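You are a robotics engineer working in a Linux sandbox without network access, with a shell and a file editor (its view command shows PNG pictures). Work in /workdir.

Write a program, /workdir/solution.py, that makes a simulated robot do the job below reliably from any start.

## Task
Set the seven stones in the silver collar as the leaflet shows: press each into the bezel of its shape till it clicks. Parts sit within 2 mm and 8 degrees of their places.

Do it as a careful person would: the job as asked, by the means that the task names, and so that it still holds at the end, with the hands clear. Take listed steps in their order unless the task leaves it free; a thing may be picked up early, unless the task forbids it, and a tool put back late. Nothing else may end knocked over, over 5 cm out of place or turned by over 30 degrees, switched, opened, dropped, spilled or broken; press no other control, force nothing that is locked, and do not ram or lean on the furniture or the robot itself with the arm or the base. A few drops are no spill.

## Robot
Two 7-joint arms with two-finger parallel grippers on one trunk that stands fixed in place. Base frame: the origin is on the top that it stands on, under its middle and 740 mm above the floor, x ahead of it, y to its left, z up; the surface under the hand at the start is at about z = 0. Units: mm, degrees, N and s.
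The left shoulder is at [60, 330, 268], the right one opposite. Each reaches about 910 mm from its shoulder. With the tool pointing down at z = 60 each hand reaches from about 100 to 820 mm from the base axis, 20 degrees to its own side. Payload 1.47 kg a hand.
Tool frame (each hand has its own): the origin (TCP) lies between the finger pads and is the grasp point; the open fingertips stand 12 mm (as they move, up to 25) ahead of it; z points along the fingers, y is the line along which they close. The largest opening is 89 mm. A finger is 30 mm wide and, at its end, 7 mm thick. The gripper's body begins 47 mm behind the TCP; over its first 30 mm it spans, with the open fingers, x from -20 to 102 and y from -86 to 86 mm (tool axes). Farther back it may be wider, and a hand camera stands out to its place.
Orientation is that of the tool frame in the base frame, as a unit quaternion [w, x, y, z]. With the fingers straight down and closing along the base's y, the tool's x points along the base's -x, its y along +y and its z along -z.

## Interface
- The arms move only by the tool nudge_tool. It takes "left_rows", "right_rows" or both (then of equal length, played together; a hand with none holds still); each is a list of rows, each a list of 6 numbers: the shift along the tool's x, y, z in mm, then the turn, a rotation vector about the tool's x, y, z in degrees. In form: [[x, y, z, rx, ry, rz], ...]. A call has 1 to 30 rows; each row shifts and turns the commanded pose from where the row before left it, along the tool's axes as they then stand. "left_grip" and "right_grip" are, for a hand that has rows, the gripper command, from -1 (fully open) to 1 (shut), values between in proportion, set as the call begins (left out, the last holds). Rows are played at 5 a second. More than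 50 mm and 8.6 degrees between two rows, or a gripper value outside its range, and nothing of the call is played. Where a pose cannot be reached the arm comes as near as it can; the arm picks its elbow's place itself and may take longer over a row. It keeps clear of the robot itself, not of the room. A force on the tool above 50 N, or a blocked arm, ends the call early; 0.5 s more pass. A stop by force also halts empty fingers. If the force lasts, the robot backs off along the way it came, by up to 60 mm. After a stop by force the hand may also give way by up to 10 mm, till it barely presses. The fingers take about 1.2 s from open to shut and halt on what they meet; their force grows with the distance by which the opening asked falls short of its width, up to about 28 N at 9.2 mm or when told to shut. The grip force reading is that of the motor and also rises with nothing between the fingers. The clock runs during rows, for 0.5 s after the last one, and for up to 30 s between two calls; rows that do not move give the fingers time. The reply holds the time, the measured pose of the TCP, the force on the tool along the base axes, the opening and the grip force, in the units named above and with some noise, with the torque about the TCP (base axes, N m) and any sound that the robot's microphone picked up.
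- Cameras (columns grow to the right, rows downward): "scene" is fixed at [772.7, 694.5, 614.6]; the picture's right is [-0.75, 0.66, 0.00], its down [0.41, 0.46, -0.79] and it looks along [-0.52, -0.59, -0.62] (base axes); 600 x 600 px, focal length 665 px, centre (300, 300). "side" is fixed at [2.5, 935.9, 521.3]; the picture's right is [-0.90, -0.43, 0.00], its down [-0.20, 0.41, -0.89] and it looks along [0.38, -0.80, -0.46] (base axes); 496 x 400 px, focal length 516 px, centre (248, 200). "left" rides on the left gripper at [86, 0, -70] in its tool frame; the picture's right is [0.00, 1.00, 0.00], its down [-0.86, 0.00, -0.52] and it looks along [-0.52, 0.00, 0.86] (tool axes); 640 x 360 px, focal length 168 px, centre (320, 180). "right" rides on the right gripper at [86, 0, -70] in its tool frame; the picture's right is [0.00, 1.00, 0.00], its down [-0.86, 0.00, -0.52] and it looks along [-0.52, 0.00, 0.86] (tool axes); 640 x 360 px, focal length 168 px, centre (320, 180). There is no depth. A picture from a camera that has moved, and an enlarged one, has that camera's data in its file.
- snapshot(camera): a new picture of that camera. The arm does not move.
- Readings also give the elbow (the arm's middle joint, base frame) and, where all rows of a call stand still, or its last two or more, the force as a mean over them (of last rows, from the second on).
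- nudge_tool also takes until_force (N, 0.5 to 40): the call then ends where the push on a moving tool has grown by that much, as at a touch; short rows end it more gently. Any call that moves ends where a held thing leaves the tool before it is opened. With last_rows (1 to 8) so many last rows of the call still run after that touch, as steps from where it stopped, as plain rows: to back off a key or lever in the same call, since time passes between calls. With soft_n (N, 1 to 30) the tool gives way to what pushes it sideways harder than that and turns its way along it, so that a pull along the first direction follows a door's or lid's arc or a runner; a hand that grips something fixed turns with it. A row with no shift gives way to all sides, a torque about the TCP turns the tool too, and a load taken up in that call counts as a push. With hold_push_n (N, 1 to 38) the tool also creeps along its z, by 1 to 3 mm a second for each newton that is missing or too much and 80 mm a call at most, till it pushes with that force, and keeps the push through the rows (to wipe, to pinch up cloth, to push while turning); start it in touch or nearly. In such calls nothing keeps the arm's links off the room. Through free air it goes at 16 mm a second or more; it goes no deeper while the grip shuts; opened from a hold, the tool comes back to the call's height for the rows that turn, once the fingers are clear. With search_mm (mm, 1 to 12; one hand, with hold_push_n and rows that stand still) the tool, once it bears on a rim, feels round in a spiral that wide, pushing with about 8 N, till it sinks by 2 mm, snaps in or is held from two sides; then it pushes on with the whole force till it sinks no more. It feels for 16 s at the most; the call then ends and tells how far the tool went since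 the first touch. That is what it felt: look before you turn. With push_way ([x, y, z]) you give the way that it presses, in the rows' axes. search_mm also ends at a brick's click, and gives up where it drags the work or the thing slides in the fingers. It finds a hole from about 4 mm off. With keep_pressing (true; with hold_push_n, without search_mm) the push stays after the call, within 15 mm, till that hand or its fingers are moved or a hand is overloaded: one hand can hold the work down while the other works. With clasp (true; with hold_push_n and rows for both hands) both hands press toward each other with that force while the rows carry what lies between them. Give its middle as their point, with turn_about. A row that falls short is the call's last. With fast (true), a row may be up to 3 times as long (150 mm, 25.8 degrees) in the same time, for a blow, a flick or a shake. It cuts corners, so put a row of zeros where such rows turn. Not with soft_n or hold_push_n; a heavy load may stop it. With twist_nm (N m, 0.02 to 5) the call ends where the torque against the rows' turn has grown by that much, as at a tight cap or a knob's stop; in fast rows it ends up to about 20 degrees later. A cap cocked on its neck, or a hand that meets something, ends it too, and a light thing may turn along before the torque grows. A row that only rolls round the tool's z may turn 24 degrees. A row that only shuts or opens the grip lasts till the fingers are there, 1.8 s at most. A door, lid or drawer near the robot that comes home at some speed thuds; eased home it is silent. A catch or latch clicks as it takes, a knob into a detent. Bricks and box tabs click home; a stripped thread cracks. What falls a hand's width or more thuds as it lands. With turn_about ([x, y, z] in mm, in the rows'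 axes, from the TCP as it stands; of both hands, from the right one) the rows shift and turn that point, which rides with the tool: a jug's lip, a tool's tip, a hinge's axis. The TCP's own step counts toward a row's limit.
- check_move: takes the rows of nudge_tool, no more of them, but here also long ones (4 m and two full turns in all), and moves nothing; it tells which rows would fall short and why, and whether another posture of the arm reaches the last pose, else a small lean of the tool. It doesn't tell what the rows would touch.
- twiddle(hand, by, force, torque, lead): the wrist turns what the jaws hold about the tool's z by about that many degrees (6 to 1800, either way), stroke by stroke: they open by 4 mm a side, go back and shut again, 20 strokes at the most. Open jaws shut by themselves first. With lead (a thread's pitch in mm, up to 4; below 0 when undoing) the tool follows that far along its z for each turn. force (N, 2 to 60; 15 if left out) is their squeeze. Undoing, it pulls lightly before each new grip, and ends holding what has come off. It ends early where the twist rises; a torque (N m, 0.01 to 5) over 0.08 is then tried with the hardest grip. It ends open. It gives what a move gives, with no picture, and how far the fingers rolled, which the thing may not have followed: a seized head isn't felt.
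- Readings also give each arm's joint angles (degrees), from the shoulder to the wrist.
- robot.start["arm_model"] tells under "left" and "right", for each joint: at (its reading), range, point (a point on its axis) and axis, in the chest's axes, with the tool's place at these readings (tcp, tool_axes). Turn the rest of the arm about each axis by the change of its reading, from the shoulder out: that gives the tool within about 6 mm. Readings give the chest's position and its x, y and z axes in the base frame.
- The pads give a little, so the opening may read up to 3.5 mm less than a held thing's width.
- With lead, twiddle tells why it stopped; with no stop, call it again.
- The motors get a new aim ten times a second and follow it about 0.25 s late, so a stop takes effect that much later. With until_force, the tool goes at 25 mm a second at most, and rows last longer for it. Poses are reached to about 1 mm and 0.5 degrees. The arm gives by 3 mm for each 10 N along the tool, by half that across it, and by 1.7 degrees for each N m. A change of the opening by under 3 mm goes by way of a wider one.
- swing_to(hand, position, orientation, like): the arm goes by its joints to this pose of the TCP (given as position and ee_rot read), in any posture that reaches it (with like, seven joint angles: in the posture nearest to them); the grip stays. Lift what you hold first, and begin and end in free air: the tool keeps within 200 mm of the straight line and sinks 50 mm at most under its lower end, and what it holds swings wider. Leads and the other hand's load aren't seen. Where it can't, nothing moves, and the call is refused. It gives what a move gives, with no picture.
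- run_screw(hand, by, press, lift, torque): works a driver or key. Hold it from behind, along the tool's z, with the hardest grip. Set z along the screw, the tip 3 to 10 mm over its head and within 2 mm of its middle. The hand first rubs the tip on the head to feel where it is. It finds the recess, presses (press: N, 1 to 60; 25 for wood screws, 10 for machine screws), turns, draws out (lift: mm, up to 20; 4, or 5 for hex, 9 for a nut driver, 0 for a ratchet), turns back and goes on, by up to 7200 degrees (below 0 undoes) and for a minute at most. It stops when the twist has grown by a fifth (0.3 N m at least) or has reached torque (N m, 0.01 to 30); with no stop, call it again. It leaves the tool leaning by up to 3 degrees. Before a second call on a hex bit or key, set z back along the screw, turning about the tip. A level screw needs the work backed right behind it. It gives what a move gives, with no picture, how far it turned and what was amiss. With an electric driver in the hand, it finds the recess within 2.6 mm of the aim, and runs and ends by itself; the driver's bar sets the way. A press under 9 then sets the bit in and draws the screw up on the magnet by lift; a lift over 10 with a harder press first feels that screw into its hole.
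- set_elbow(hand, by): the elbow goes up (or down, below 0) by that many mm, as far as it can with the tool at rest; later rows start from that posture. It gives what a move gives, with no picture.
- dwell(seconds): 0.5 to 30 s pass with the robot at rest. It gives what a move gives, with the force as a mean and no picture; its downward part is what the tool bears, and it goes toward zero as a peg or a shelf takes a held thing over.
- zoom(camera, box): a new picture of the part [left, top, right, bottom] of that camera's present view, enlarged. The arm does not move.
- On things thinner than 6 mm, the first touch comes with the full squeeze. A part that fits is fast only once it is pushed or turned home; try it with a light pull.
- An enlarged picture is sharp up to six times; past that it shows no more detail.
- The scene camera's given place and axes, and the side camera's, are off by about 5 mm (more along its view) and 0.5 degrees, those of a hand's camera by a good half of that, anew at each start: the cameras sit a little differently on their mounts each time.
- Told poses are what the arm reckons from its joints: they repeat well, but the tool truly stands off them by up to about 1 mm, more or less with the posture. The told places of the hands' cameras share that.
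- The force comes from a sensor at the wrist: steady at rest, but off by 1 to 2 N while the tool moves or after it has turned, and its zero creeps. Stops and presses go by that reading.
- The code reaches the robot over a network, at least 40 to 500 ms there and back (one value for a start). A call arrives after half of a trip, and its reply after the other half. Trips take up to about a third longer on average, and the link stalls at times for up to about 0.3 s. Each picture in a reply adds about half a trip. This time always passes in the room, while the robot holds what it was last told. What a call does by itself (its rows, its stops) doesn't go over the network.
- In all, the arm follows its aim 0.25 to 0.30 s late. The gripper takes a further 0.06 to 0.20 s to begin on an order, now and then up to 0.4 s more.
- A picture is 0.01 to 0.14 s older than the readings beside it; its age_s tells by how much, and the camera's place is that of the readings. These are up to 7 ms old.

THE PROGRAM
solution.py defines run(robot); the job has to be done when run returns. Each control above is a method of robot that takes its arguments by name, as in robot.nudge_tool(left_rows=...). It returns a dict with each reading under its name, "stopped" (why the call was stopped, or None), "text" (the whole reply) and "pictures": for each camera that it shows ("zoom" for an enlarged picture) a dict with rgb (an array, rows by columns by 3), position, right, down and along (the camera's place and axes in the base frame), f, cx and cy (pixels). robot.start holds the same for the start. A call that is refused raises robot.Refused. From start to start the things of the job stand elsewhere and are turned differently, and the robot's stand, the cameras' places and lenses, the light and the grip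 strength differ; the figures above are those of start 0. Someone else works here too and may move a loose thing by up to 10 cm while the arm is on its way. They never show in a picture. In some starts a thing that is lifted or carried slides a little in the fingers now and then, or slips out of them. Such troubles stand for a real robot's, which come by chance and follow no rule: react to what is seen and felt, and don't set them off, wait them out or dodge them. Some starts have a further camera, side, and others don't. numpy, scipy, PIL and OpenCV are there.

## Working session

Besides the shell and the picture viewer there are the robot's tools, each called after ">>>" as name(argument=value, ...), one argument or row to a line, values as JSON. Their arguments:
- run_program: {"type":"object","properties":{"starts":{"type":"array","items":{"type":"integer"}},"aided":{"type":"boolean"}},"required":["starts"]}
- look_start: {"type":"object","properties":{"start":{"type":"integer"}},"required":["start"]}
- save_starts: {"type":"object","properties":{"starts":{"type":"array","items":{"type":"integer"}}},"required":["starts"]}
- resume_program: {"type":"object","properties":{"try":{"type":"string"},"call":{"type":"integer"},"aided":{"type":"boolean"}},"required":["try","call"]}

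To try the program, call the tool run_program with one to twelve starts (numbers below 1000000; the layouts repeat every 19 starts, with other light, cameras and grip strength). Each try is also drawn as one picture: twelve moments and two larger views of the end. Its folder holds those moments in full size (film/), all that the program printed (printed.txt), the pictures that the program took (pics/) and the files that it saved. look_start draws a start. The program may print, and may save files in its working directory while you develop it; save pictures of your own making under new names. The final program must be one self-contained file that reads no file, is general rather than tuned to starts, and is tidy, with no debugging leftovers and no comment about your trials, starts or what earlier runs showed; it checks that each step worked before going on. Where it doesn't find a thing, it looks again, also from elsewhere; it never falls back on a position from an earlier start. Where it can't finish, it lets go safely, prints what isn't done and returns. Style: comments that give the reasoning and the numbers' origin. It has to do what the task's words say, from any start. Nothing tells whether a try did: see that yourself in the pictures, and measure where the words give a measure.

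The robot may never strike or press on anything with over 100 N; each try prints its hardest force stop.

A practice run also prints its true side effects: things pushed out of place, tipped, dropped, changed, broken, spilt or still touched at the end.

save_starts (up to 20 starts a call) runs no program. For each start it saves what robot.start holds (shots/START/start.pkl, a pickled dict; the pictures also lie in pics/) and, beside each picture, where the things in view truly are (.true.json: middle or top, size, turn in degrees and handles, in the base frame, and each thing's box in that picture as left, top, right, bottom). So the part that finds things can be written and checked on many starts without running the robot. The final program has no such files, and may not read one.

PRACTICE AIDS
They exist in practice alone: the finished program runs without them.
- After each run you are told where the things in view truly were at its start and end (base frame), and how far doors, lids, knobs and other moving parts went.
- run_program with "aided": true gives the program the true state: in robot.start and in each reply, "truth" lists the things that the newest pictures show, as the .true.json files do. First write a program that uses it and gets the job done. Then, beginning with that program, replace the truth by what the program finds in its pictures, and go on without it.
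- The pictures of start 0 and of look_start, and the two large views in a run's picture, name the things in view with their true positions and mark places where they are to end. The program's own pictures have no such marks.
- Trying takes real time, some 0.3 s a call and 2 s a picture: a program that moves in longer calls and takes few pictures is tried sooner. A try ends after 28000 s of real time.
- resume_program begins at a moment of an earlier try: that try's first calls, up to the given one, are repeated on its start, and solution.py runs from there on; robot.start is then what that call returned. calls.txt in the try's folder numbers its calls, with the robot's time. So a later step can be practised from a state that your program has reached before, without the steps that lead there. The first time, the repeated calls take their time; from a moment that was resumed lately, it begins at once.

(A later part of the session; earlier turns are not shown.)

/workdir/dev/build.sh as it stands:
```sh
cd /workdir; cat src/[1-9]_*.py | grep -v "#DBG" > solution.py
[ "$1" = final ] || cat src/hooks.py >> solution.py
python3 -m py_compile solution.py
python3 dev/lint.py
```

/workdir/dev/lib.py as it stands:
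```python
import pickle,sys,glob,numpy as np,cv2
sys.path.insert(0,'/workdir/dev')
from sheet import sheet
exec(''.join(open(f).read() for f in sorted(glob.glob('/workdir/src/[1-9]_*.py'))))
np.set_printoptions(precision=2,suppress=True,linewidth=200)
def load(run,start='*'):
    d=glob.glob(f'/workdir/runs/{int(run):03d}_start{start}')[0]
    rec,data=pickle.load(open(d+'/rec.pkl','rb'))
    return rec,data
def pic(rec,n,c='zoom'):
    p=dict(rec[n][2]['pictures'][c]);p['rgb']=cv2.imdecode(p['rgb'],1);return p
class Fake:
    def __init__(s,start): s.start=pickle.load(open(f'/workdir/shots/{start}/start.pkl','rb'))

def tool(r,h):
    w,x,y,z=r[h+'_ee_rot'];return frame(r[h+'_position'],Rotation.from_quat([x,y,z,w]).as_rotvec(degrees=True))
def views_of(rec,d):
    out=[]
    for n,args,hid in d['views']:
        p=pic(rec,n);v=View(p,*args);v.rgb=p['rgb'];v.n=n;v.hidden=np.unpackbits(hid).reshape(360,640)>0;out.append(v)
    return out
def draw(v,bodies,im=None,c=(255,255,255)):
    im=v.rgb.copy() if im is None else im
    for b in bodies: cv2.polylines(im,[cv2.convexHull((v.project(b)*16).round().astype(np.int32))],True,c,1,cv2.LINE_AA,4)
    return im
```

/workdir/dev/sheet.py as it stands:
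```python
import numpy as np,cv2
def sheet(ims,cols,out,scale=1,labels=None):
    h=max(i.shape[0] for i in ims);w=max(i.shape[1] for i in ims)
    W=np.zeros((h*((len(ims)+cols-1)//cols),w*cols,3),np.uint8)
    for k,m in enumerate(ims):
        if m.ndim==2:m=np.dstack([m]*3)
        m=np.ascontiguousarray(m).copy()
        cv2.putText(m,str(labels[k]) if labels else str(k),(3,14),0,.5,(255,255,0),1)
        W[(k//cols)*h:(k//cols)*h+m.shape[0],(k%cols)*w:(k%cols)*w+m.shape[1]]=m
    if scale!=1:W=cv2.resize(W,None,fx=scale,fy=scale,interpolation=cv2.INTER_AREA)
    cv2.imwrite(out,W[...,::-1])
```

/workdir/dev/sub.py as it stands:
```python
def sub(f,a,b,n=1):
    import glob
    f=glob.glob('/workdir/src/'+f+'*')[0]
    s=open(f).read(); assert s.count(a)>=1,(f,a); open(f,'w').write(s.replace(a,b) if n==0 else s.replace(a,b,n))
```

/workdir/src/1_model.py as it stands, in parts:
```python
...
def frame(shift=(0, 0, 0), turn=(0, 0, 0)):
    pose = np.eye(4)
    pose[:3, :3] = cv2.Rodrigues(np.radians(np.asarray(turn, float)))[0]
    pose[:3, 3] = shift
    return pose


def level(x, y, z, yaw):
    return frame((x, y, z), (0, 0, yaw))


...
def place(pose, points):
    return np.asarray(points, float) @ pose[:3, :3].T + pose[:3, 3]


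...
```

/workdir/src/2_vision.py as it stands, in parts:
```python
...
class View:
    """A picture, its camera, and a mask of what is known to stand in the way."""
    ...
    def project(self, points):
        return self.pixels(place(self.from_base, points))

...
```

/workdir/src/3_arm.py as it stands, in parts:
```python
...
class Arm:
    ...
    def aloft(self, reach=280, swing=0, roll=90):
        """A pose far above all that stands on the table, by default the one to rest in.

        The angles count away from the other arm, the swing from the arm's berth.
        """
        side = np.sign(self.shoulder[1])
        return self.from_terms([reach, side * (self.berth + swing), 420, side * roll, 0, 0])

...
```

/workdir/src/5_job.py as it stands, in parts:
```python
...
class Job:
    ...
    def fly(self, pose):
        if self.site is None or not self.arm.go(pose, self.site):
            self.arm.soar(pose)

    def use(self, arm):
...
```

```bash
cd /workdir/dev; cat > t9.py <<'E'
from lib import *
import sys
r,s,kind,a,b=sys.argv[1:6]
rec,data=load(r,s);last=None
for n in range(int(a),int(b)):
    name,k,rep=rec[n]
    if isinstance(rep,dict) and rep.get('pictures'):
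        print(n,[(t['centre'],t['yaw'],t['tilt']) for t in rep.get('truth') or [] if kind in t['name']])
E
python3 t9.py 21 16 round 265 325; dev/sp 21 0 2>/dev/null; ./sp 21 0 | grep -A4 -B3 "no longer lies"
```

```text
269 [([372.0, 147.0, 31.0], -28.0, 0), ([161.0, 272.0, 6.0], 65.0, 0)]
270 [([372.0, 147.0, 31.0], -28.0, 0), ([161.0, 272.0, 6.0], 65.0, 0)]
274 [([372.0, 147.0, 31.0], -28.0, 0), ([161.0, 272.0, 6.0], 65.0, 0)]
279 [([372.0, 147.0, 31.0], -28.0, 0), ([161.0, 272.0, 6.0], 65.0, 0)]
287 [([372.0, 147.0, 31.0], -28.0, 0), ([209.0, 189.0, 6.0], 59.0, 0)]
291 [([372.0, 147.0, 31.0], -28.0, 0), ([209.0, 189.0, 6.0], 59.0, 0)]
292 [([372.0, 147.0, 31.0], -28.0, 0), ([209.0, 189.0, 6.0], 59.0, 0)]
297 [([372.0, 147.0, 31.0], -28.0, 0), ([209.0, 189.0, 6.0], 59.0, 0)]
302 [([372.0, 147.0, 31.0], -28.0, 0), ([209.0, 189.0, 6.0], 59.0, 0)]
314 [([372.0, 147.0, 31.0], -28.0, 0), ([389.0, 70.0, 33.0], 57.0, 0)]
315 [([372.0, 147.0, 31.0], -28.0, 0), ([389.0, 70.0, 33.0], 57.0, 0)]
319 [([372.0, 147.0, 31.0], -28.0, 0), ([389.0, 70.0, 33.0], 57.0, 0)]
324 [([372.0, 147.0, 31.0], -28.0, 0), ([389.0, 70.0, 33.0], 57.0, 0)]
[253] SET square 4
[261] square [223 43 6 ] yaw 57 tilt 0 | dyaw 0 T 0 
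[262] PLAN set left w 20 open 30 tt 0, 3, roll, 28 
[266] !! square stone no longer lies as it was measured
[272] !! square stone is not where it was expected
[280] square [171 121 6 ] yaw 55 tilt 0 | dyaw 0 T 0 
[281] PLAN lay left w 20 open 30 tt 5, [237, -62, 28, -62, 4, 2], [368, -25, 55, -4, 0, 4] 
[303] square [390 169 33 ] yaw 60 tilt 0 | dyaw 0 T 0 
```

```bash
cd /workdir/dev; cat lib.py; ls ../shots | tr '\n' ' '; cat ../shots/3/pics/000_left.true.json | head -c 900
```

```text
import pickle,sys,glob,numpy as np,cv2
sys.path.insert(0,'/workdir/dev')
from sheet import sheet
exec(''.join(open(f).read() for f in sorted(glob.glob('/workdir/src/[1-9]_*.py'))))
np.set_printoptions(precision=2,suppress=True,linewidth=200)
def load(run,start='*'):
    d=glob.glob(f'/workdir/runs/{int(run):03d}_start{start}')[0]
    rec,data=pickle.load(open(d+'/rec.pkl','rb'))
    return rec,data
def pic(rec,n,c='zoom'):
    p=dict(rec[n][2]['pictures'][c]);p['rgb']=cv2.imdecode(p['rgb'],1);return p
class Fake:
    def __init__(s,start): s.start=pickle.load(open(f'/workdir/shots/{start}/start.pkl','rb'))

def tool(r,h):
    w,x,y,z=r[h+'_ee_rot'];return frame(r[h+'_position'],Rotation.from_quat([x,y,z,w]).as_rotvec(degrees=True))
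def views_of(rec,d):
    out=[]
    for n,args,hid in d['views']:
        p=pic(rec,n);v=View(p,*args);v.rgb=p['rgb'];v.n=n;v.hidden=np.unpackbits(hid).reshape(360,640)>0;out.append(v)
    return out
def draw(v,bodies,im=None,c=(255,255,255)):
    im=v.rgb.copy() if im is None else im
    for b in bodies: cv2.polylines(im,[cv2.convexHull((v.project(b)*16).round().astype(np.int32))],True,c,1,cv2.LINE_AA,4)
    return im
0 1 10 11 12 13 14 15 16 17 18 2 3 4 5 6 7 8 9 {"time_s": 0.0, "things": [{"name": "teardrop stone", "centre": [485.0, -258.0, 6.0], "size": [27.0, 37.0, 13.0], "yaw": 9.0, "tilt": 0, "foot_top_z": [0.0, 13.0], "box": [190, 153, 206, 164]}, {"name": "oval stone", "centre": [331.0, 117.0, 9.0], "size": [20.0, 28.0, 13.0], "yaw": -66.0, "tilt": 18, "foot_top_z": [-2.0, 20.0], "box": [336, 88, 346, 102]}, {"name": "oval stone", "centre": [225.0, -130.0, 6.0], "size": [20.0, 28.0, 13.0], "yaw": 91.0, "tilt": 0, "foot_top_z": [0.0, 13.0], "box": [206, 22, 220, 42]}, {"name": "square stone", "centre": [381.0, 316.0, 6.0], "size": [27.0, 27.0, 13.0], "yaw": 53.0, "tilt": 0, "foot_top_z": [0.0, 13.0], "box": [417, 113, 429, 124]}, {"name": "square stone", "centre": [196.0, -195.0, 6.0], "size": [27.0, 27.0, 13.0], "yaw": 118.0, "tilt": 0, "foot_top_z": [0.0, 13.0], "box": [163, 1, 181, 21]}, {"name": "round stone", "centre": [131.0, 133.0, 6
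```

```bash
cd /workdir/dev; cat > t10.py <<'E'
from lib import *
import json
ims=[]
for s in range(19):
    st=Fake(s).start
    t=None
    for f in glob.glob(f'/workdir/shots/{s}/pics/*.true.json'):
        for th in json.load(open(f))['things']:
            if th['name']=='leaflet': t=th
    L=level(*t['centre'][:2],0,t['yaw']+90)@frame((-96.5,0,0))
    u,v=np.meshgrid(np.linspace(210,-210,300),np.linspace(1,0,220))
    P=place(L,np.stack([v*153,u,v*265],-1))
    best=None
    for c,p in st['pictures'].items():
        if c=='scene': continue
        V=View(p);px=V.project(P).astype(np.float32)
        h,w=V.hidden.shape
        ins=((px[...,0]>0)&(px[...,0]<w)&(px[...,1]>0)&(px[...,1]<(h if c=='side' else 290))).mean()
        a=cv2.contourArea(px[[0,0,-1,-1],[0,-1,-1,0]])*ins**4
        if best is None or a>best[0]: best=(a,cv2.remap(np.asarray(p['rgb']),px[...,0],px[...,1],cv2.INTER_CUBIC))
    ims.append(best[1])
ims.append(ims[0]*0)
cv2.imwrite('a.png',np.vstack([np.hstack(ims[i:i+5]) for i in range(0,20,5)])[...,::-1])
E
python3 t10.py
```

```text
(no output)
```

View /workdir/dev/a.png

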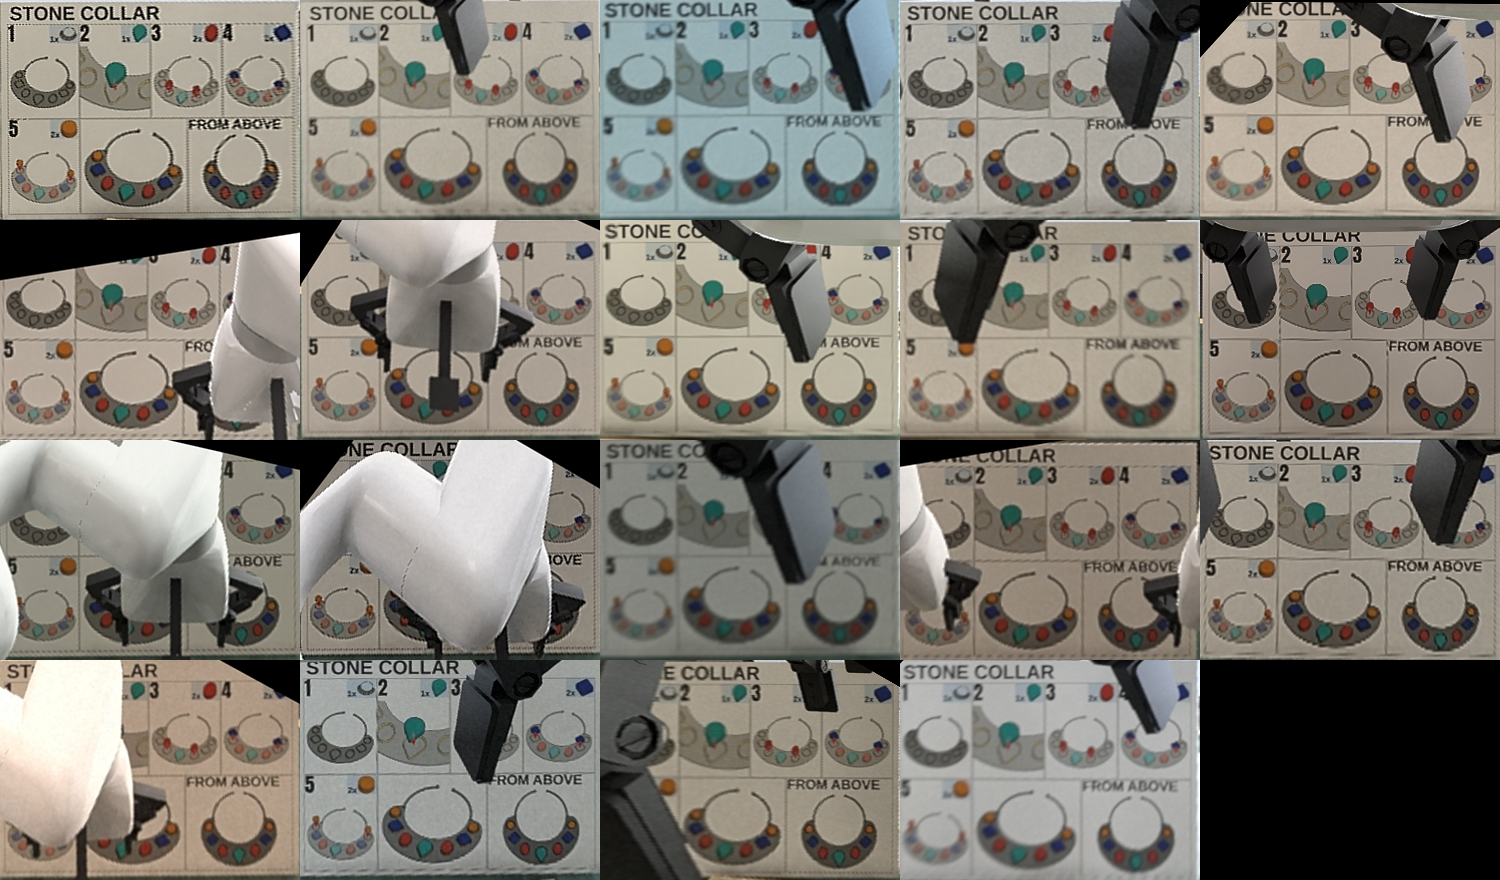

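```bash
cd /workdir/dev && python3 - <<'E'
from sub import sub
sub('5','''                self.use(arm)
                self.fly(arm.aloft(*terms))
                views''','''                with suppress(Setback):     # a picture serves from wherever the hand got to
                    self.use(arm)
                    self.fly(arm.aloft(*terms))
                views''')
E
cd /workdir; bash dev/build.sh
```

```text
(no output)
```

>>> run_program(
  starts=[1001,1002,1003,1004,1005,1006,1007,1008,1009,1010,1011,1012],
  aided=true,
)

```text
start 1001: the program ran to its end; ended at 389 s after 304 calls; force stops 0; side effects: none; picture: runs/022_start1001/film.png
truly, at the start (base frame, mm): teardrop stone middle [192.0, 61.0, 6.0], turned 94.0 degrees; oval stone middle [379.0, 354.0, 6.0], turned -107.0 degrees; oval stone middle [332.0, -334.0, 10.0], turned -43.0 degrees; square stone middle [302.0, 394.0, 6.0], turned 110.0 degrees; square stone middle [562.0, -252.0, 6.0], turned 58.0 degrees; round stone middle [392.0, 277.0, 11.0], turned -70.0 degrees; round stone middle [449.0, 345.0, 6.0], turned -81.0 degrees; silver collar middle [363.0, 20.0, 25.0], turned -90.0 degrees; leaflet middle [612.0, 40.0, 133.0], turned -87.0 degrees; beige stone mat middle [337.0, 240.0, 3.0], turned -97.0 degrees; beige stone mat middle [356.0, -254.0, 3.0], turned -82.0 degrees
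truly, at the end (base frame, mm): teardrop stone middle [297.0, 21.0, 31.0], turned -89.0 degrees; oval stone middle [311.0, 61.0, 31.0], turned -90.0 degrees; oval stone middle [310.0, -20.0, 31.0], turned -89.0 degrees; square stone middle [339.0, 87.0, 31.0], turned 90.0 degrees; square stone middle [338.0, -47.0, 31.0], turned 90.0 degrees; round stone middle [370.0, -56.0, 31.0], turned -102.0 degrees; round stone middle [371.0, 97.0, 31.0], turned -84.0 degrees
All seven stones are set.

start 1002: the program ran to its end; ended at 536 s after 433 calls; force stops 0; side effects: none; picture: runs/022_start1002/film.png
truly, at the start (base frame, mm): teardrop stone middle [290.0, -275.0, 11.0], turned 88.0 degrees; oval stone middle [200.0, 190.0, 11.0], turned -163.0 degrees; oval stone middle [230.0, -366.0, 10.0], turned 179.0 degrees; square stone middle [125.0, 188.0, 10.0], turned 175.0 degrees; square stone middle [277.0, -376.0, 11.0], turned -103.0 degrees; round stone middle [316.0, 210.0, 6.0], turned 131.0 degrees; round stone middle [124.0, 106.0, 11.0], turned 132.0 degrees; leaflet middle [580.0, -68.0, 133.0], turned -92.0 degrees; beige stone mat middle [319.0, -357.0, 3.0], turned -117.0 degrees; silver collar middle [313.0, -80.0, 25.0], turned -90.0 degrees
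truly, at the end (base frame, mm): teardrop stone middle [247.0, -80.0, 31.0], turned -91.0 degrees; oval stone middle [261.0, -39.0, 31.0], turned -90.0 degrees; oval stone middle [261.0, -121.0, 31.0], turned -90.0 degrees; square stone middle [289.0, -13.0, 31.0], turned -180.0 degrees; square stone middle [288.0, -147.0, 31.0], turned -91.0 degrees; round stone middle [321.0, -4.0, 31.0], turned 158.0 degrees; round stone middle [320.0, -156.0, 31.0], turned 155.0 degrees; beige stone mat middle [319.0, -357.0, 3.0], turned -117.0 degrees
All seven stones are set.

start 1003: the program ran to its end; ended at 515 s after 363 calls; force stops 0; side effects: none; picture: runs/022_start1003/film.png
truly, at the start (base frame, mm): teardrop stone middle [405.0, -235.0, 6.0], turned 45.0 degrees; oval stone middle [216.0, 213.0, 6.0], turned 86.0 degrees; oval stone middle [208.0, -61.0, 6.0], turned -11.0 degrees; square stone middle [482.0, 202.0, 6.0], turned 115.0 degrees; square stone middle [287.0, -277.0, 10.0], turned 57.0 degrees; round stone middle [206.0, 173.0, 6.0], turned -97.0 degrees; round stone middle [424.0, 236.0, 11.0], turned -165.0 degrees; silver collar middle [363.0, -30.0, 25.0], turned -90.0 degrees; leaflet middle [623.0, -9.0, 133.0], turned -92.0 degrees; beige stone mat middle [363.0, 231.0, 3.0], turned -109.0 degrees; beige stone mat middle [214.0, -259.0, 3.0], turned -106.0 degrees
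truly, at the end (base frame, mm): teardrop stone middle [297.0, -29.0, 31.0], turned -90.0 degrees; oval stone middle [311.0, 12.0, 31.0], turned 91.0 degrees; oval stone middle [310.0, -70.0, 31.0], turned -91.0 degrees; square stone middle [339.0, 38.0, 31.0], turned 0.0 degrees; square stone middle [338.0, -96.0, 31.0], turned 89.0 degrees; round stone middle [370.0, -106.0, 31.0], turned -100.0 degrees; round stone middle [370.0, 47.0, 31.0], turned -146.0 degrees
Trying again: the square stone is not where it was expected.
All seven stones are set.

start 1004: the program ran to its end; ended at 437 s after 347 calls; force stops 0; side effects: none; picture: runs/022_start1004/film.png
truly, at the start (base frame, mm): teardrop stone middle [315.0, -80.0, 10.0], turned -156.0 degrees; oval stone middle [381.0, 344.0, 11.0], turned -74.0 degrees; oval stone middle [445.0, -181.0, 6.0], turned -166.0 degrees; square stone middle [500.0, 342.0, 6.0], turned -94.0 degrees; square stone middle [295.0, -221.0, 11.0], turned 56.0 degrees; round stone middle [338.0, 396.0, 11.0], turned -8.0 degrees; round stone middle [161.0, 272.0, 6.0], turned 65.0 degrees; beige stone mat middle [310.0, -157.0, 3.0], turned -82.0 degrees; silver collar middle [363.0, 70.0, 25.0], turned -90.0 degrees; leaflet middle [607.0, 62.0, 133.0], turned -96.0 degrees; beige stone mat middle [344.0, 328.0, 3.0], turned -89.0 degrees
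truly, at the end (base frame, mm): teardrop stone middle [297.0, 72.0, 31.0], turned -91.0 degrees; oval stone middle [312.0, 112.0, 31.0], turned -90.0 degrees; oval stone middle [310.0, 31.0, 31.0], turned 88.0 degrees; square stone middle [340.0, 138.0, 31.0], turned 179.0 degrees; square stone middle [338.0, 4.0, 31.0], turned 89.0 degrees; round stone middle [372.0, 147.0, 31.0], turned -19.0 degrees; round stone middle [369.0, -6.0, 31.0], turned 40.0 degrees; beige stone mat middle [344.0, 328.0, 3.0], turned -89.0 degrees
Trying again: the teardrop stone is no longer in the fingers.
All seven stones are set.

start 1005: the program ran to its end; ended at 509 s after 406 calls; force stops 0; side effects: none; picture: runs/022_start1005/film.png
truly, at the start (base frame, mm): teardrop stone middle [190.0, 146.0, 6.0], turned -20.0 degrees; oval stone middle [729.0, -83.0, 6.0], turned 177.0 degrees; oval stone middle [346.0, 204.0, 6.0], turned -16.0 degrees; square stone middle [467.0, 131.0, 6.0], turned -64.0 degrees; square stone middle [227.0, -122.0, 9.0], turned 57.0 degrees; round stone middle [727.0, 168.0, 6.0], turned 173.0 degrees; round stone middle [800.0, -13.0, 11.0], turned -88.0 degrees; silver collar middle [520.0, -13.0, 25.0], turned 180.0 degrees; leaflet middle [614.0, -243.0, 133.0], turned -175.0 degrees; beige stone mat middle [291.0, -44.0, 3.0], turned -170.0 degrees; beige stone mat middle [733.0, 44.0, 3.0], turned -174.0 degrees
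truly, at the end (base frame, mm): teardrop stone middle [522.0, 54.0, 31.0], turned 179.0 degrees; oval stone middle [563.0, 40.0, 31.0], turned 179.0 degrees; oval stone middle [481.0, 41.0, 31.0], turned 0.0 degrees; square stone middle [455.0, 13.0, 31.0], turned -91.0 degrees; square stone middle [589.0, 12.0, 31.0], turned 90.0 degrees; round stone middle [598.0, -20.0, 31.0], turned 139.0 degrees; round stone middle [445.0, -19.0, 31.0], turned -58.0 degrees; leaflet middle [619.0, -240.0, 133.0], turned -176.0 degrees
Trying again: the teardrop stone is not where it was expected.
Trying again: the oval stone is no longer in the fingers.
Trying again: the fingers met something beside the oval stone.
All seven stones are set.

start 1006: the program ran to its end; ended at 622 s after 397 calls; force stops 0; side effects: none; picture: runs/022_start1006/film.png
truly, at the start (base frame, mm): teardrop stone middle [438.0, -283.0, 6.0], turned 110.0 degrees; oval stone middle [209.0, 284.0, 6.0], turned 6.0 degrees; oval stone middle [334.0, -385.0, 6.0], turned 69.0 degrees; square stone middle [417.0, 240.0, 11.0], turned -39.0 degrees; square stone middle [368.0, -183.0, 11.0], turned -177.0 degrees; round stone middle [350.0, 183.0, 11.0], turned 124.0 degrees; round stone middle [122.0, 214.0, 6.0], turned -146.0 degrees; silver collar middle [363.0, -30.0, 25.0], turned -90.0 degrees; leaflet middle [603.0, -128.0, 133.0], turned -97.0 degrees; beige stone mat middle [357.0, 180.0, 3.0], turned -93.0 degrees; beige stone mat middle [305.0, -243.0, 3.0], turned -102.0 degrees; green stock tub middle [681.0, 370.0, 35.0], turned -90.0 degrees
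truly, at the end (base frame, mm): teardrop stone middle [297.0, -30.0, 31.0], turned -91.0 degrees; oval stone middle [311.0, 11.0, 31.0], turned 91.0 degrees; oval stone middle [310.0, -71.0, 31.0], turned 92.0 degrees; square stone middle [339.0, 37.0, 31.0], turned -90.0 degrees; square stone middle [338.0, -97.0, 31.0], turned 179.0 degrees; round stone middle [371.0, 46.0, 31.0], turned 88.0 degrees; round stone middle [370.0, -107.0, 31.0], turned -136.0 degrees
Trying again: the teardrop stone is no longer in the fingers.
Trying again: the teardrop stone is not where it was expected.
All seven stones are set.

start 1007: the program ran to its end; ended at 557 s after 444 calls; force stops 0; side effects: none; picture: runs/022_start1007/film.png
truly, at the start (base frame, mm): teardrop stone middle [461.0, -115.0, 11.0], turned 149.0 degrees; oval stone middle [454.0, 466.0, 6.0], turned -167.0 degrees; oval stone middle [369.0, -165.0, 10.0], turned 110.0 degrees; square stone middle [169.0, 432.0, 9.0], turned 1.0 degrees; square stone middle [223.0, 44.0, 6.0], turned -77.0 degrees; round stone middle [209.0, 198.0, 6.0], turned -171.0 degrees; round stone middle [186.0, 151.0, 6.0], turned 50.0 degrees; leaflet middle [597.0, 224.0, 133.0], turned -86.0 degrees; silver collar middle [363.0, 170.0, 25.0], turned -90.0 degrees; beige stone mat middle [412.0, -99.0, 3.0], turned -111.0 degrees; beige stone mat middle [254.0, 431.0, 3.0], turned -66.0 degrees
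truly, at the end (base frame, mm): teardrop stone middle [297.0, 171.0, 31.0], turned -90.0 degrees; oval stone middle [311.0, 211.0, 31.0], turned 91.0 degrees; oval stone middle [311.0, 130.0, 31.0], turned 94.0 degrees; square stone middle [339.0, 237.0, 31.0], turned -90.0 degrees; square stone middle [339.0, 103.0, 31.0], turned -90.0 degrees; round stone middle [370.0, 94.0, 31.0], turned -159.0 degrees; round stone middle [371.0, 247.0, 31.0], turned 102.0 degrees; beige stone mat middle [254.0, 431.0, 3.0], turned -66.0 degrees
Trying again: the oval stone is no longer in the fingers.
Trying again: the oval stone is not where it was expected.
Trying again: the oval stone is no longer in the fingers.
Trying again: the oval stone is no longer in the fingers.
Trying again: the square stone is no longer in the fingers.
Trying again: the square stone is not where it was expected.
All seven stones are set.

start 1008: the program ran to its end; ended at 605 s after 437 calls; force stops 0; side effects: none; picture: runs/022_start1008/film.png
truly, at the start (base frame, mm): teardrop stone middle [237.0, -420.0, 6.0], turned -162.0 degrees; oval stone middle [343.0, 257.0, 6.0], turned -119.0 degrees; oval stone middle [404.0, -244.0, 6.0], turned 134.0 degrees; square stone middle [115.0, 240.0, 6.0], turned 159.0 degrees; square stone middle [56.0, -173.0, 6.0], turned 52.0 degrees; round stone middle [233.0, 219.0, 11.0], turned -56.0 degrees; round stone middle [315.0, 176.0, 9.0], turned 34.0 degrees; leaflet middle [494.0, 78.0, 133.0], turned -85.0 degrees; silver collar middle [263.0, -30.0, 25.0], turned -90.0 degrees; beige stone mat middle [240.0, 205.0, 3.0], turned -90.0 degrees; beige stone mat middle [240.0, -265.0, 3.0], turned -90.0 degrees
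truly, at the end (base frame, mm): teardrop stone middle [197.0, -30.0, 31.0], turned -90.0 degrees; oval stone middle [211.0, 11.0, 31.0], turned -89.0 degrees; oval stone middle [211.0, -71.0, 31.0], turned 89.0 degrees; square stone middle [239.0, 37.0, 31.0], turned 180.0 degrees; square stone middle [238.0, -97.0, 31.0], turned 0.0 degrees; round stone middle [270.0, -106.0, 31.0], turned -67.0 degrees; round stone middle [271.0, 46.0, 31.0], turned -172.0 degrees
All seven stones are set.

start 1009: the program ran to its end; ended at 564 s after 417 calls; force stops 0; side effects: none; picture: runs/022_start1009/film.png
truly, at the start (base frame, mm): teardrop stone middle [201.0, -63.0, 11.0], turned -12.0 degrees; oval stone middle [104.0, 192.0, 6.0], turned -17.0 degrees; oval stone middle [285.0, -149.0, 10.0], turned 52.0 degrees; square stone middle [153.0, 237.0, 6.0], turned -55.0 degrees; square stone middle [265.0, -96.0, 10.0], turned 33.0 degrees; round stone middle [157.0, 329.0, 6.0], turned 81.0 degrees; round stone middle [189.0, 169.0, 6.0], turned 112.0 degrees; silver collar middle [313.0, 120.0, 25.0], turned -90.0 degrees; leaflet middle [580.0, 189.0, 133.0], turned -90.0 degrees; beige stone mat middle [193.0, -120.0, 3.0], turned -58.0 degrees; beige stone mat middle [290.0, 355.0, 3.0], turned -90.0 degrees
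truly, at the end (base frame, mm): teardrop stone middle [246.0, 122.0, 31.0], turned -89.0 degrees; oval stone middle [261.0, 163.0, 31.0], turned 91.0 degrees; oval stone middle [260.0, 81.0, 31.0], turned 90.0 degrees; square stone middle [289.0, 189.0, 31.0], turned -90.0 degrees; square stone middle [287.0, 55.0, 31.0], turned -1.0 degrees; round stone middle [319.0, 45.0, 31.0], turned 45.0 degrees; round stone middle [321.0, 198.0, 31.0], turned -142.0 degrees; beige stone mat middle [290.0, 355.0, 3.0], turned -90.0 degrees
Trying again: the oval stone's outline is unclear.
Trying again: the oval stone is not where it was expected.
Trying again: the left hand finds no grip on the round stone.
Trying again: the left hand finds no grip on the round stone.
All seven stones are set.

start 1010: the program ran to its end; ended at 644 s after 483 calls; force stops 0; side effects: none; picture: runs/022_start1010/film.png
truly, at the start (base frame, mm): teardrop stone middle [485.0, -258.0, 6.0], turned 9.0 degrees; oval stone middle [331.0, 117.0, 9.0], turned -66.0 degrees; oval stone middle [225.0, -130.0, 6.0], turned 91.0 degrees; square stone middle [381.0, 316.0, 6.0], turned 53.0 degrees; square stone middle [196.0, -195.0, 6.0], turned 118.0 degrees; round stone middle [131.0, 133.0, 6.0], turned -39.0 degrees; round stone middle [215.0, 283.0, 6.0], turned 165.0 degrees; leaflet middle [610.0, 16.0, 133.0], turned -95.0 degrees; beige stone mat middle [338.0, 195.0, 3.0], turned -92.0 degrees; silver collar middle [363.0, -30.0, 25.0], turned -90.0 degrees; beige stone mat middle [340.0, -265.0, 3.0], turned -90.0 degrees; green stock tub middle [681.0, 370.0, 35.0], turned -90.0 degrees; pink stock tub middle [661.0, 438.0, 35.0], turned -90.0 degrees
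truly, at the end (base frame, mm): teardrop stone middle [297.0, -28.0, 31.0], turned -91.0 degrees; oval stone middle [312.0, 12.0, 31.0], turned 87.0 degrees; oval stone middle [310.0, -69.0, 31.0], turned 85.0 degrees; square stone middle [340.0, 38.0, 31.0], turned -91.0 degrees; square stone middle [337.0, -96.0, 31.0], turned 88.0 degrees; round stone middle [369.0, -106.0, 31.0], turned -38.0 degrees; round stone middle [372.0, 46.0, 31.0], turned -125.0 degrees
Trying again: the square stone is not where it was expected.
Trying again: the square stone is no longer in the fingers.
Trying again: the square stone is not where it was expected.
Trying again: the round stone is no longer in the fingers.
Trying again: the round stone is not where it was expected.
Trying again: the round stone is no longer in the fingers.
All seven stones are set.

start 1011: the program ran to its end; ended at 909 s after 565 calls; force stops 0; side effects: none; picture: runs/022_start1011/film.png
truly, at the start (base frame, mm): teardrop stone middle [129.0, -139.0, 6.0], turned -151.0 degrees; oval stone middle [149.0, -76.0, 6.0], turned -108.0 degrees; oval stone middle [229.0, -102.0, 6.0], turned -157.0 degrees; square stone middle [372.0, 130.0, 6.0], turned 34.0 degrees; square stone middle [481.0, -319.0, 6.0], turned -151.0 degrees; round stone middle [427.0, 175.0, 6.0], turned 128.0 degrees; round stone middle [219.0, 291.0, 11.0], turned -91.0 degrees; beige stone mat middle [340.0, -265.0, 3.0], turned -90.0 degrees; leaflet middle [629.0, -44.0, 133.0], turned -89.0 degrees; silver collar middle [363.0, -30.0, 25.0], turned -90.0 degrees; beige stone mat middle [260.0, 244.0, 3.0], turned -98.0 degrees
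truly, at the end (base frame, mm): teardrop stone middle [297.0, -30.0, 31.0], turned -91.0 degrees; oval stone middle [311.0, -71.0, 31.0], turned -90.0 degrees; oval stone middle [311.0, 11.0, 31.0], turned -90.0 degrees; square stone middle [339.0, 37.0, 31.0], turned 0.0 degrees; square stone middle [338.0, -97.0, 31.0], turned -90.0 degrees; round stone middle [371.0, 46.0, 31.0], turned 86.0 degrees; round stone middle [370.0, -106.0, 31.0], turned -121.0 degrees
Trying again: the fingers met something beside the oval stone.
Trying again: the fingers met something beside the oval stone.
Trying again: the fingers met something beside the oval stone.
Trying again: the fingers met something beside the oval stone.
Trying again: the fingers met something beside the oval stone.
Trying again: the fingers met something beside the oval stone.
Trying again: the fingers met something beside the oval stone.
Trying again: the square stone is not where it was expected.
All seven stones are set.

start 1012: the program ran to its end; ended at 526 s after 398 calls; force stops 0; side effects: none; picture: runs/022_start1012/film.png
truly, at the start (base frame, mm): teardrop stone middle [166.0, -27.0, 6.0], turned -24.0 degrees; oval stone middle [490.0, 323.0, 11.0], turned 104.0 degrees; oval stone middle [461.0, -137.0, 6.0], turned -130.0 degrees; square stone middle [150.0, 217.0, 6.0], turned 100.0 degrees; square stone middle [337.0, -127.0, 11.0], turned -33.0 degrees; round stone middle [372.0, 447.0, 6.0], turned -143.0 degrees; round stone middle [361.0, 315.0, 9.0], turned 130.0 degrees; silver collar middle [363.0, 70.0, 25.0], turned -90.0 degrees; beige stone mat middle [446.0, 310.0, 3.0], turned -119.0 degrees; beige stone mat middle [336.0, -173.0, 3.0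], turned -87.0 degrees; leaflet middle [630.0, -36.0, 133.0], turned -89.0 degrees
truly, at the end (base frame, mm): teardrop stone middle [297.0, 70.0, 31.0], turned -89.0 degrees; oval stone middle [311.0, 111.0, 31.0], turned -89.0 degrees; oval stone middle [311.0, 29.0, 31.0], turned -88.0 degrees; square stone middle [339.0, 3.0, 31.0], turned 90.0 degrees; square stone middle [339.0, 137.0, 31.0], turned 0.0 degrees; round stone middle [371.0, 146.0, 31.0], turned 144.0 degrees; round stone middle [371.0, -6.0, 31.0], turned 97.0 degrees
Trying again: the oval stone is no longer in the fingers.
Trying again: the oval stone is not where it was expected.
All seven stones are set.
```

```bash
cd /workdir; dev/sp 22 1011 | head -40; grep -B2 "SETBACK in advance the fingers met" runs/022_start1011/log.txt | grep nudge | cut -c1-230
```

```text
[68] teardrop [ 129 -138 6 ] yaw -60 tilt 0 | dyaw 0 T 0 
[69] PLAN lay right w 26 open 36 tt 10, [198, 69, 28, 20, -3, 9], [444, 41, 55, 48, -7, 6] 
[91] teardrop [388 -28 33 ] yaw -60 tilt 0 | dyaw 0 T 0 
[92] PLAN set right w 26 open 36 tt 0, 0, roll, 48 
[114] SET teardrop 0
[123] oval [ 229 -100 6 ] yaw 113 tilt 0 | err [0 1 0 ] dyaw 0 T 0 
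[124] PLAN set right w 19 open 29 tt 0, 2, roll, 58 
[130] !! fingers met something beside the oval stone
[139] oval [149 -75 6 ] yaw 161 tilt 0 | dyaw 0 T 0 
[140] PLAN set right w 19 open 29 tt 0, 2, roll, -89 
[163] SET oval 2
[171] oval [ 229 -100 6 ] yaw 113 tilt 0 | err [0 1 0 ] dyaw 0 T 0 
[172] PLAN set right w 19 open 29 tt 0, 1, roll, 58 
[177] !! fingers met something beside the oval stone
[195] oval [ 229 -100 6 ] yaw 114 tilt 0 | err [0 1 0 ] dyaw 1 T 0 
[196] PLAN set left w 19 open 24 tt 0, 1, roll, 3 
[203] !! fingers met something beside the oval stone
[218] oval [ 229 -100 6 ] yaw 113 tilt 0 | err [0 1 0 ] dyaw 0 T 0 
[219] PLAN set right w 19 open 29 tt 0, 1, roll, 58 
[224] !! fingers met something beside the oval stone
[233] oval [ 229 -100 6 ] yaw 113 tilt 0 | err [0 1 0 ] dyaw 0 T 0 
[234] PLAN set right w 19 open 29 tt 0, 1, roll, 58 
[239] !! fingers met something beside the oval stone
[255] oval [ 229 -100 6 ] yaw 114 tilt 0 | err [0 1 0 ] dyaw 1 T 0 
[256] PLAN set left w 19 open 29 tt 0, 1, roll, 3 
[262] !! fingers met something beside the oval stone
[280] oval [ 229 -100 6 ] yaw 113 tilt 0 | err [0 1 0 ] dyaw 0 T 0 
[281] PLAN set right w 19 open 29 tt 0, 1, roll, 58 
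[286] !! fingers met something beside the oval stone
[295] oval [ 229 -100 6 ] yaw 113 tilt 0 | err [0 1 0 ] dyaw 0 T 0 
[296] PLAN lay right w 26 open 36 tt 0, [284, 53, 26, -59, 0, 0 ], [445, 42, 54, 2, 0, 0 ] 
[375] oval [389 -28 33 ] yaw 169 tilt 0 | err [0 1 0 ] dyaw 0 T 0 
[376] PLAN set left w 19 open 29 tt 0, 1, roll, 37 
[397] SET oval 1
[400] !! square stone is not where it was expected
[408] square [371 130 6 ] yaw 79 tilt 0 | dyaw 0 T 0 
[409] PLAN set left w 20 open 30 tt 0, 3, roll, 22 
[430] SET square 3
[443] square [ 480 -318 6 ] yaw 74 tilt 0 | dyaw 0 T 0 
[444] PLAN set right w 20 open 30 tt 0, 4, roll, -17 
[130 224s]    . nudge r 11 {'until_force': 5} [225.9, -92.5, 44.3] F [0.0, 0.0, 0.7] w 29.6 q [66, -11, -12, 165, -5, 26, -55] {'stopp': 'the force on the tool changed by as much as was '}
[177 294s]    . nudge r 12 {'until_force': 5} [225.3, -91.4, 44.0] F [-0.2, -0.3, 0.7] w 29.6 q [59, -11, -4, 165, -2, 26, -57] {'stopp': 'the force on the tool changed by as much as was '}
[202 337s]    . nudge l 12 {'until_force': 5} [225.2, -92.0, 35.8] F [-0.3, 0.3, 0.5] w 24.4 q [53, 17, 15, 132, -9, 32, 8] {'stopp': 'the force on the tool changed by as much as was '}
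[203 339s]    . nudge l 3 {'until_force': 5} [225.3, -92.1, 35.8] F [-0.4, 0.0, -0.2] w 24.8 q [53, 17, 15, 132, -9, 32, 8] {'stopp': 'the force on the tool changed by as much as was '}
[224 373s]    . nudge r 12 {'until_force': 5} [225.5, -92.3, 44.2] F [-0.1, -0.3, 1.0] w 29.6 q [49, -11, 7, 165, 2, 26, -60] {'stopp': 'the force on the tool changed by as much as was '}
[239 394s]    . nudge r 11 {'until_force': 5} [226.4, -92.9, 44.0] F [-0.1, -0.4, 0.7] w 30.0 q [48, -11, 8, 165, 3, 26, -60] {'stopp': 'the force on the tool changed by as much as was '}
[262 434s]    . nudge l 11 {'until_force': 5} [225.0, -91.7, 43.3] F [-0.6, 0.2, 0.1] w 29.6 q [50, 16, 18, 132, -9, 33, 9] {'stopp': 'the force on the tool changed by as much as was '}
[286 471s]    . nudge r 12 {'until_force': 5} [225.8, -91.6, 44.3] F [0.0, -0.5, 1.1] w 29.6 q [41, -11, 16, 165, 7, 26, -63] {'stopp': 'the force on the tool changed by as much as was '}
```

```bash
cd /workdir/dev; python3 t9.py 22 1005 leaflet 0 406 | awk '{k=$0; sub(/^[0-9]+ /,"",k); if (k!="[]") {if(k!=p) {print l; print $0}; p=k; l=$0}}'; ./sp 22 1005
```

```text
0 [([614.0, -243.0, 133.0], -175.0, 0)]
164 [([614.0, -243.0, 133.0], -175.0, 0)]
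172 [([616.0, -241.0, 133.0], -175.0, 0)]
177 [([616.0, -241.0, 133.0], -175.0, 0)]
183 [([616.0, -240.0, 133.0], -176.0, 0)]
183 [([616.0, -240.0, 133.0], -176.0, 0)]
190 [([619.0, -240.0, 133.0], -176.0, 0)]
[55] !! teardrop stone is not where it was expected
[68] teardrop [139 125 6 ] yaw 68 tilt 0 | dyaw 0 T 0 
[69] PLAN lay left w 26 open 36 tt 10, [214, -67, 28, -13, 2, 9], [587, -39, 55, 83, -9, 1] 
[92] teardrop [521 -38 33 ] yaw -163 tilt 0 | dyaw 0 T 0 
[93] PLAN set left w 26 open 36 tt 0, 0, roll, 25 
[115] SET teardrop 0
[123] oval [346 204 6 ] yaw 73 tilt 0 | dyaw 0 T 0 
[124] PLAN set left w 19 open 29 tt 0, 2, roll, -83 
[145] SET oval 2
[159] oval [729 -83 6 ] yaw 86 tilt 0 | dyaw 0 T 0 
[160] PLAN set right w 19 open 29 tt 0, 1, roll, 66 
[168] !! oval stone is no longer in the fingers
[177] oval [733 -83 6 ] yaw 87 tilt 0 | dyaw 0 T 0 
[178] PLAN set right w 19 open 29 tt 0, 1, roll, 67 
[185] !! fingers met something beside the oval stone
[195] oval [733 -83 6 ] yaw 87 tilt 0 | dyaw 0 T 0 
[196] PLAN set right w 19 open 29 tt 0, 1, roll, 68 
[217] SET oval 1
[230] square [466 131 6 ] yaw 71 tilt 0 | dyaw 0 T 0 
[231] PLAN set left w 20 open 30 tt 0, 4, roll, 7 
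[252] SET square 4
[265] square [ 227 -121 9] yaw 9 tilt 22 | dyaw -2 T 21 
[266] PLAN lay right w 20 open 30 tt 3, [268, 51, 31, -40, 2, 1], [550, 32, 56, -2, 0, 14] 
[289] square [520 -38 33 ] yaw 30 tilt 0 | dyaw 0 T 0 
[290] PLAN set right w 20 open 30 tt 0, 3, roll, -2 
[311] SET square 3
[319] round [800 -12 11 ] yaw -10 tilt 0 | dyaw 0 T 0 
[320] PLAN lay right w 18 open 28 tt 30, [802, 23, 36, -3, -1, -29], [541, 32, 58, -2, -1, -29] 
[342] round [520 -38 33 ] yaw -2 tilt 0 | dyaw 0 T 0 
[343] PLAN set right w 18 open 28 tt 0, 6, roll, -5 
[364] SET round 6
[376] round [726 167 6 ] yaw -11 tilt 0 | dyaw 0 T 0 
[377] PLAN set left w 18 open 28 tt 0, 5, roll, 2 
[399] SET round 5
```

```bash
cd /workdir; dev/lg 22 1005 145 205 | grep -v "edges\|gold" | cut -c1-220; grep "leaflet err" runs/022_start*/log.txt | cut -c9-
```

```text
[145 186s] . l 2 [480.0, 41.9, 76.7] F [0.1, 0.1, -0.5] w 0.0 q [54, 21, -20, 118, 10, 42, -63] 
[145 186s] SET oval 2
[147 189s] . l 9 {left: -1.0} [456.5, 165.4, 196.5] F [0.1, 0.6, -1.4] w 88.8 q [53, -6, -29, 128, -4, 57, -2] 
[148 192s] . l 9 {left: -1.0} [404.5, 266.2, 315.6] F [0.3, 0.5, -1.3] w 88.8 q [39, -28, -22, 126, -10, 80, 56] 
[149 193s] . set_e l 0 {by: 150} [404.7, 265.8, 315.1] F [0.2, 0.6, -1.4] w 88.8 q [22, -25, -9, 127, -4, 79, 50] {left : row 1}
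[150 195s] . l 8 {left: -1.0} [339.6, 330.6, 420.3] F [-0.1, 0.2, -0.4] w 88.8 q [6, -35, -4, 116, -2, 99, 93] 
[152 198s] . r 10 {right: -1.0} [555.1, -245.8, 278.7] F [0.3, -1.4, 2.2] w 88.8 q [-1, 0, 10, 110, 0, 64, 64] 
[153 200s] . r 10 {right: -1.0} [745.1, -91.7, 79.5] F [0.6, -1.7, 2.5] w 88.8 q [11, 52, 12, 68, -13, 48, 46] 
[154 200s] stones 6 ov(731,-84) w25 e4, ro(801,-11) w21 e3, sq(467,133) w41 e4, ov(483,-197) w8 e238, sq(231,-124) w10 e4, ro(724,169) w7 e5
[157 203s] . r 7 {right: -1.0} [741.8, -81.3, 80.0] F [0.7, -1.6, 2.4] w 88.8 q [8, 53, 20, 68, -21, 49, 6] 
[158 205s] . r 6 {right: -1.0} [738.1, -70.5, 79.8] F [1.1, -1.7, 2.2] w 88.8 q [5, 55, 26, 68, -27, 50, -26] 
[159 205s] STONE oval [729.37 -83.17 6.3 ] yaw 86.6 tilt 0.0 | err [ 0.37 -0.17 0.3 ] dyaw -0.4 truetilt 0 cpu 0.5
[160 205s] PLAN set right (hold [ -0. 0. -29.89 0. -0. 180. ] w 19.9 open 29.9 tooltilt 0, 1, roll, 66) cpu 0.0
[161 207s] . r 1 {right: 0.33} [738.1, -70.6, 79.7] F [0.9, -1.7, 2.1] w 30.0 q [5, 55, 26, 68, -27, 50, -26] 
[163 209s] . r 5 {right: 0.33} [729.4, -82.7, 69.9] F [0.5, -1.0, 1.5] w 30.0 q [10, 68, 28, 40, -27, 76, -58] 
[164 209s] RECHECK ((0.2), ([-0.6 , 0.58, -0. ]), oval [729.92 -83.8 6.3 ] yaw -93.2 tilt 0.0 | err [ 0.92 -0.8 0.3 ] dyaw -0.2 truetilt 0) 1.0
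[165 212s] . r 12 {until_force: 5} [732.3, -84.2, 38.8] F [0.0, 0.1, -0.1] w 30.0 q [10, 70, 28, 43, -28, 71, -58] {the r: }
[166 214s] . r 4 {until_force: 5} [732.5, -86.2, 33.3] F [0.0, -0.1, -0.2] w 30.0 q [10, 70, 27, 42, -28, 71, -58] {the r: , harde: 34 N}
[167 216s] . r 1 {right: 1.0} [734.9, -86.5, 40.4] F [0.1, -0.3, -0.2] w 0.0 q [10, 70, 27, 42, -27, 72, -58] {stopp: the held thing left the tool; the commanded pose, the r: , harde: 34 N}
[168 217s] . r 5 [733.0, -85.5, 82.0] F [0.1, -0.2, -0.1] w 0.0 q [10, 67, 28, 40, -26, 76, -58] {the r: , harde: 34 N}
[168 217s] SETBACK in advance the oval stone is no longer in the fingers
[169 219s] . r 1 {right: 0.89} [733.0, -85.6, 81.8] F [0.2, -0.4, 0.0] w 4.0 q [10, 67, 28, 40, -26, 76, -58] {harde: 34 N}
[171 220s] . r 5 {right: -1.0} [740.9, -70.6, 79.9] F [0.3, -0.5, 0.5] w 88.8 q [6, 54, 24, 68, -26, 48, -27] {harde: 34 N}
[172 220s] stones 6 ov(734,-82) w24 e4, ro(802,-12) w23 e3, sq(467,133) w41 e4, ov(483,-197) w8 e238, sq(231,-124) w10 e4, ro(724,169) w7 e5
[175 223s] . r 7 {right: -1.0} [744.8, -79.3, 80.5] F [0.5, -0.8, 0.9] w 88.8 q [10, 53, 16, 68, -17, 47, 12] {harde: 34 N}
[176 225s] . r 6 {right: -1.0} [749.2, -86.3, 80.1] F [0.2, -0.7, 0.7] w 88.8 q [14, 52, 9, 68, -10, 46, 44] {harde: 34 N}
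[177 225s] STONE oval [733.71 -83.25 6.3 ] yaw 87.5 tilt 0.0 | err [0.71 0.75 0.3 ] dyaw -0.5 truetilt 0 cpu 0.5
[178 225s] PLAN set right (hold [ -0. 0. -29.89 0. -0. 180. ] w 19.9 open 29.9 tooltilt 0, 1, roll, 67) cpu 0.0
[179 227s] . r 1 {right: 0.33} [749.2, -86.4, 80.1] F [0.4, -0.6, 0.6] w 30.0 q [14, 52, 9, 68, -10, 46, 44] {harde: 34 N}
[181 230s] . r 8 {right: 0.33} [741.0, -84.5, 75.5] F [0.1, -0.6, 0.7] w 30.0 q [10, 58, 18, 58, -18, 59, -7] {harde: 34 N}
[182 232s] . r 8 {right: 0.33} [734.2, -83.6, 71.1] F [0.0, -0.3, 0.0] w 30.0 q [13, 70, 24, 35, -23, 78, -61] {the r: , harde: 34 N}
[183 232s] RECHECK ((0.2), ([-0.33, 0.29, 0. ]), oval [733.98 -83.6 6.3 ] yaw -92.3 tilt 0.0 | err [0.98 0.4 0.3 ] dyaw -0.3 truetilt 0) 1.0
[184 235s] . r 12 {until_force: 5} [735.0, -82.7, 39.8] F [0.0, 0.1, -0.1] w 30.0 q [12, 71, 24, 39, -24, 72, -60] {the r: , harde: 44 N}
[185 238s] . r 4 {until_force: 5} [735.4, -91.5, 49.7] F [-0.2, -0.1, 0.0] w 30.0 q [10, 67, 24, 45, -24, 70, -60] {stopp: the arm was blocked (forearm on something outsid, the r: , harde: 53 N, stops: 1}
[185 238s] SETBACK in advance the fingers met something beside the oval stone
[186 239s] . r 3 [735.3, -91.6, 81.1] F [0.3, 0.0, 0.4] w 30.0 q [10, 65, 24, 43, -23, 74, -60] {harde: 53 N, stops: 1}
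[188 240s] . r 4 {right: -1.0} [730.7, -68.4, 79.2] F [0.1, 0.4, 0.2] w 88.8 q [5, 55, 27, 67, -27, 52, -66] {harde: 53 N, stops: 1}
[189 241s] . set_e r 0 {by: 150} [730.3, -68.4, 79.0] F [0.1, 0.2, 0.0] w 88.8 q [10, 53, 18, 68, -18, 50, -70] {right: row 1, harde: 53 N, stops: 1}
[190 241s] stones 6 ov(733,-81) w27 e4, ro(802,-12) w24 e3, sq(467,133) w41 e4, ov(483,-197) w8 e238, sq(231,-124) w10 e4, ro(724,169) w7 e5
[193 244s] . r 6 {right: -1.0} [738.8, -71.9, 79.5] F [0.3, -0.2, 0.4] w 88.8 q [14, 52, 10, 69, -11, 47, -34] {harde: 53 N, stops: 1}
[194 246s] . r 6 {right: -1.0} [748.0, -75.4, 80.4] F [0.7, -0.5, 0.7] w 88.8 q [19, 52, 3, 68, -3, 45, 1] {harde: 53 N, stops: 1}
[195 246s] STONE oval [733.88 -83.42 6.3 ] yaw 87.6 tilt 0.0 | err [0.88 0.58 0.3 ] dyaw -0.4 truetilt 0 cpu 0.4
[196 246s] PLAN set right (hold [ -0. 0. -29.89 0. -0. 180. ] w 19.9 open 29.9 tooltilt 0, 1, roll, 68) cpu 0.0
[197 248s] . r 1 {right: 0.33} [748.0, -75.6, 80.2] F [0.6, -0.5, 0.8] w 30.0 q [18, 52, 3, 68, -3, 45, 1] {harde: 53 N, stops: 1}
[199 251s] . r 10 {right: 0.33} [733.2, -83.2, 69.8] F [0.0, 0.1, 0.1] w 30.0 q [15, 68, 14, 38, -13, 75, -64] {harde: 53 N, stops: 1}
[200 251s] RECHECK ((0.0), ([-0.13, 0.22, -0. ]), oval [734.09 -83.56 6.3 ] yaw -92.3 tilt 0.0 | err [1.09 0.44 0.3 ] dyaw -0.3 truetilt 0) 1.0
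[201 254s] . r 11 {until_force: 5} [734.3, -83.1, 34.7] F [-0.2, -0.2, -0.3] w 30.0 q [15, 70, 13, 40, -14, 71, -63] {harde: 53 N, stops: 1}
[202 255s] . r 3 {until_force: 5} [733.8, -83.9, 30.1] F [-0.1, 0.1, -0.2] w 30.0 q [15, 70, 14, 40, -13, 71, -64] {harde: 53 N, stops: 1}
[203 257s] . r 1 {right: 1.0} [733.7, -83.9, 30.1] F [0.0, 0.1, 0.0] w 20.1 q [15, 70, 14, 40, -13, 71, -64] {harde: 53 N, stops: 1}
[204 258s] . r 5 [733.9, -83.7, 75.3] F [0.0, 0.1, -0.2] w 20.1 q [16, 68, 14, 36, -13, 76, -64] {harde: 53 N, stops: 1}
_start1001/log.txt:[8 21s] leaflet err [3.12 2.64 0.  ] -0.6
_start1002/log.txt:[7 15s] leaflet err [4.21 5.28 0.  ] 1.1
_start1003/log.txt:[9 23s] leaflet err [3.86 9.97 0.  ] 0.8
_start1004/log.txt:[8 21s] leaflet err [0.49 4.67 0.  ] 0.3
_start1005/log.txt:[8 21s] leaflet err [148.76  10.24   0.  ] -1.3
_start1006/log.txt:[8 20s] leaflet err [-4.56  4.74  0.  ] -0.4
_start1007/log.txt:[9 22s] leaflet err [ 1.44 -1.47  0.  ] 0.8
_start1008/log.txt:[7 17s] leaflet err [5.61 1.38 0.  ] -0.2
_start1009/log.txt:[10 24s] leaflet err [1.97 0.67 0.  ] 0.0
_start1010/log.txt:[8 22s] leaflet err [ 2.15 -2.81  0.  ] -0.1
_start1011/log.txt:[9 25s] leaflet err [4.16 4.17 0.  ] 0.4
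_start1011/log.txt:[325 529s] leaflet err [ 4.99 11.17  0.  ] 0.4
_start1012/log.txt:[9 22s] leaflet err [3.64 0.21 0.  ] -0.4
```

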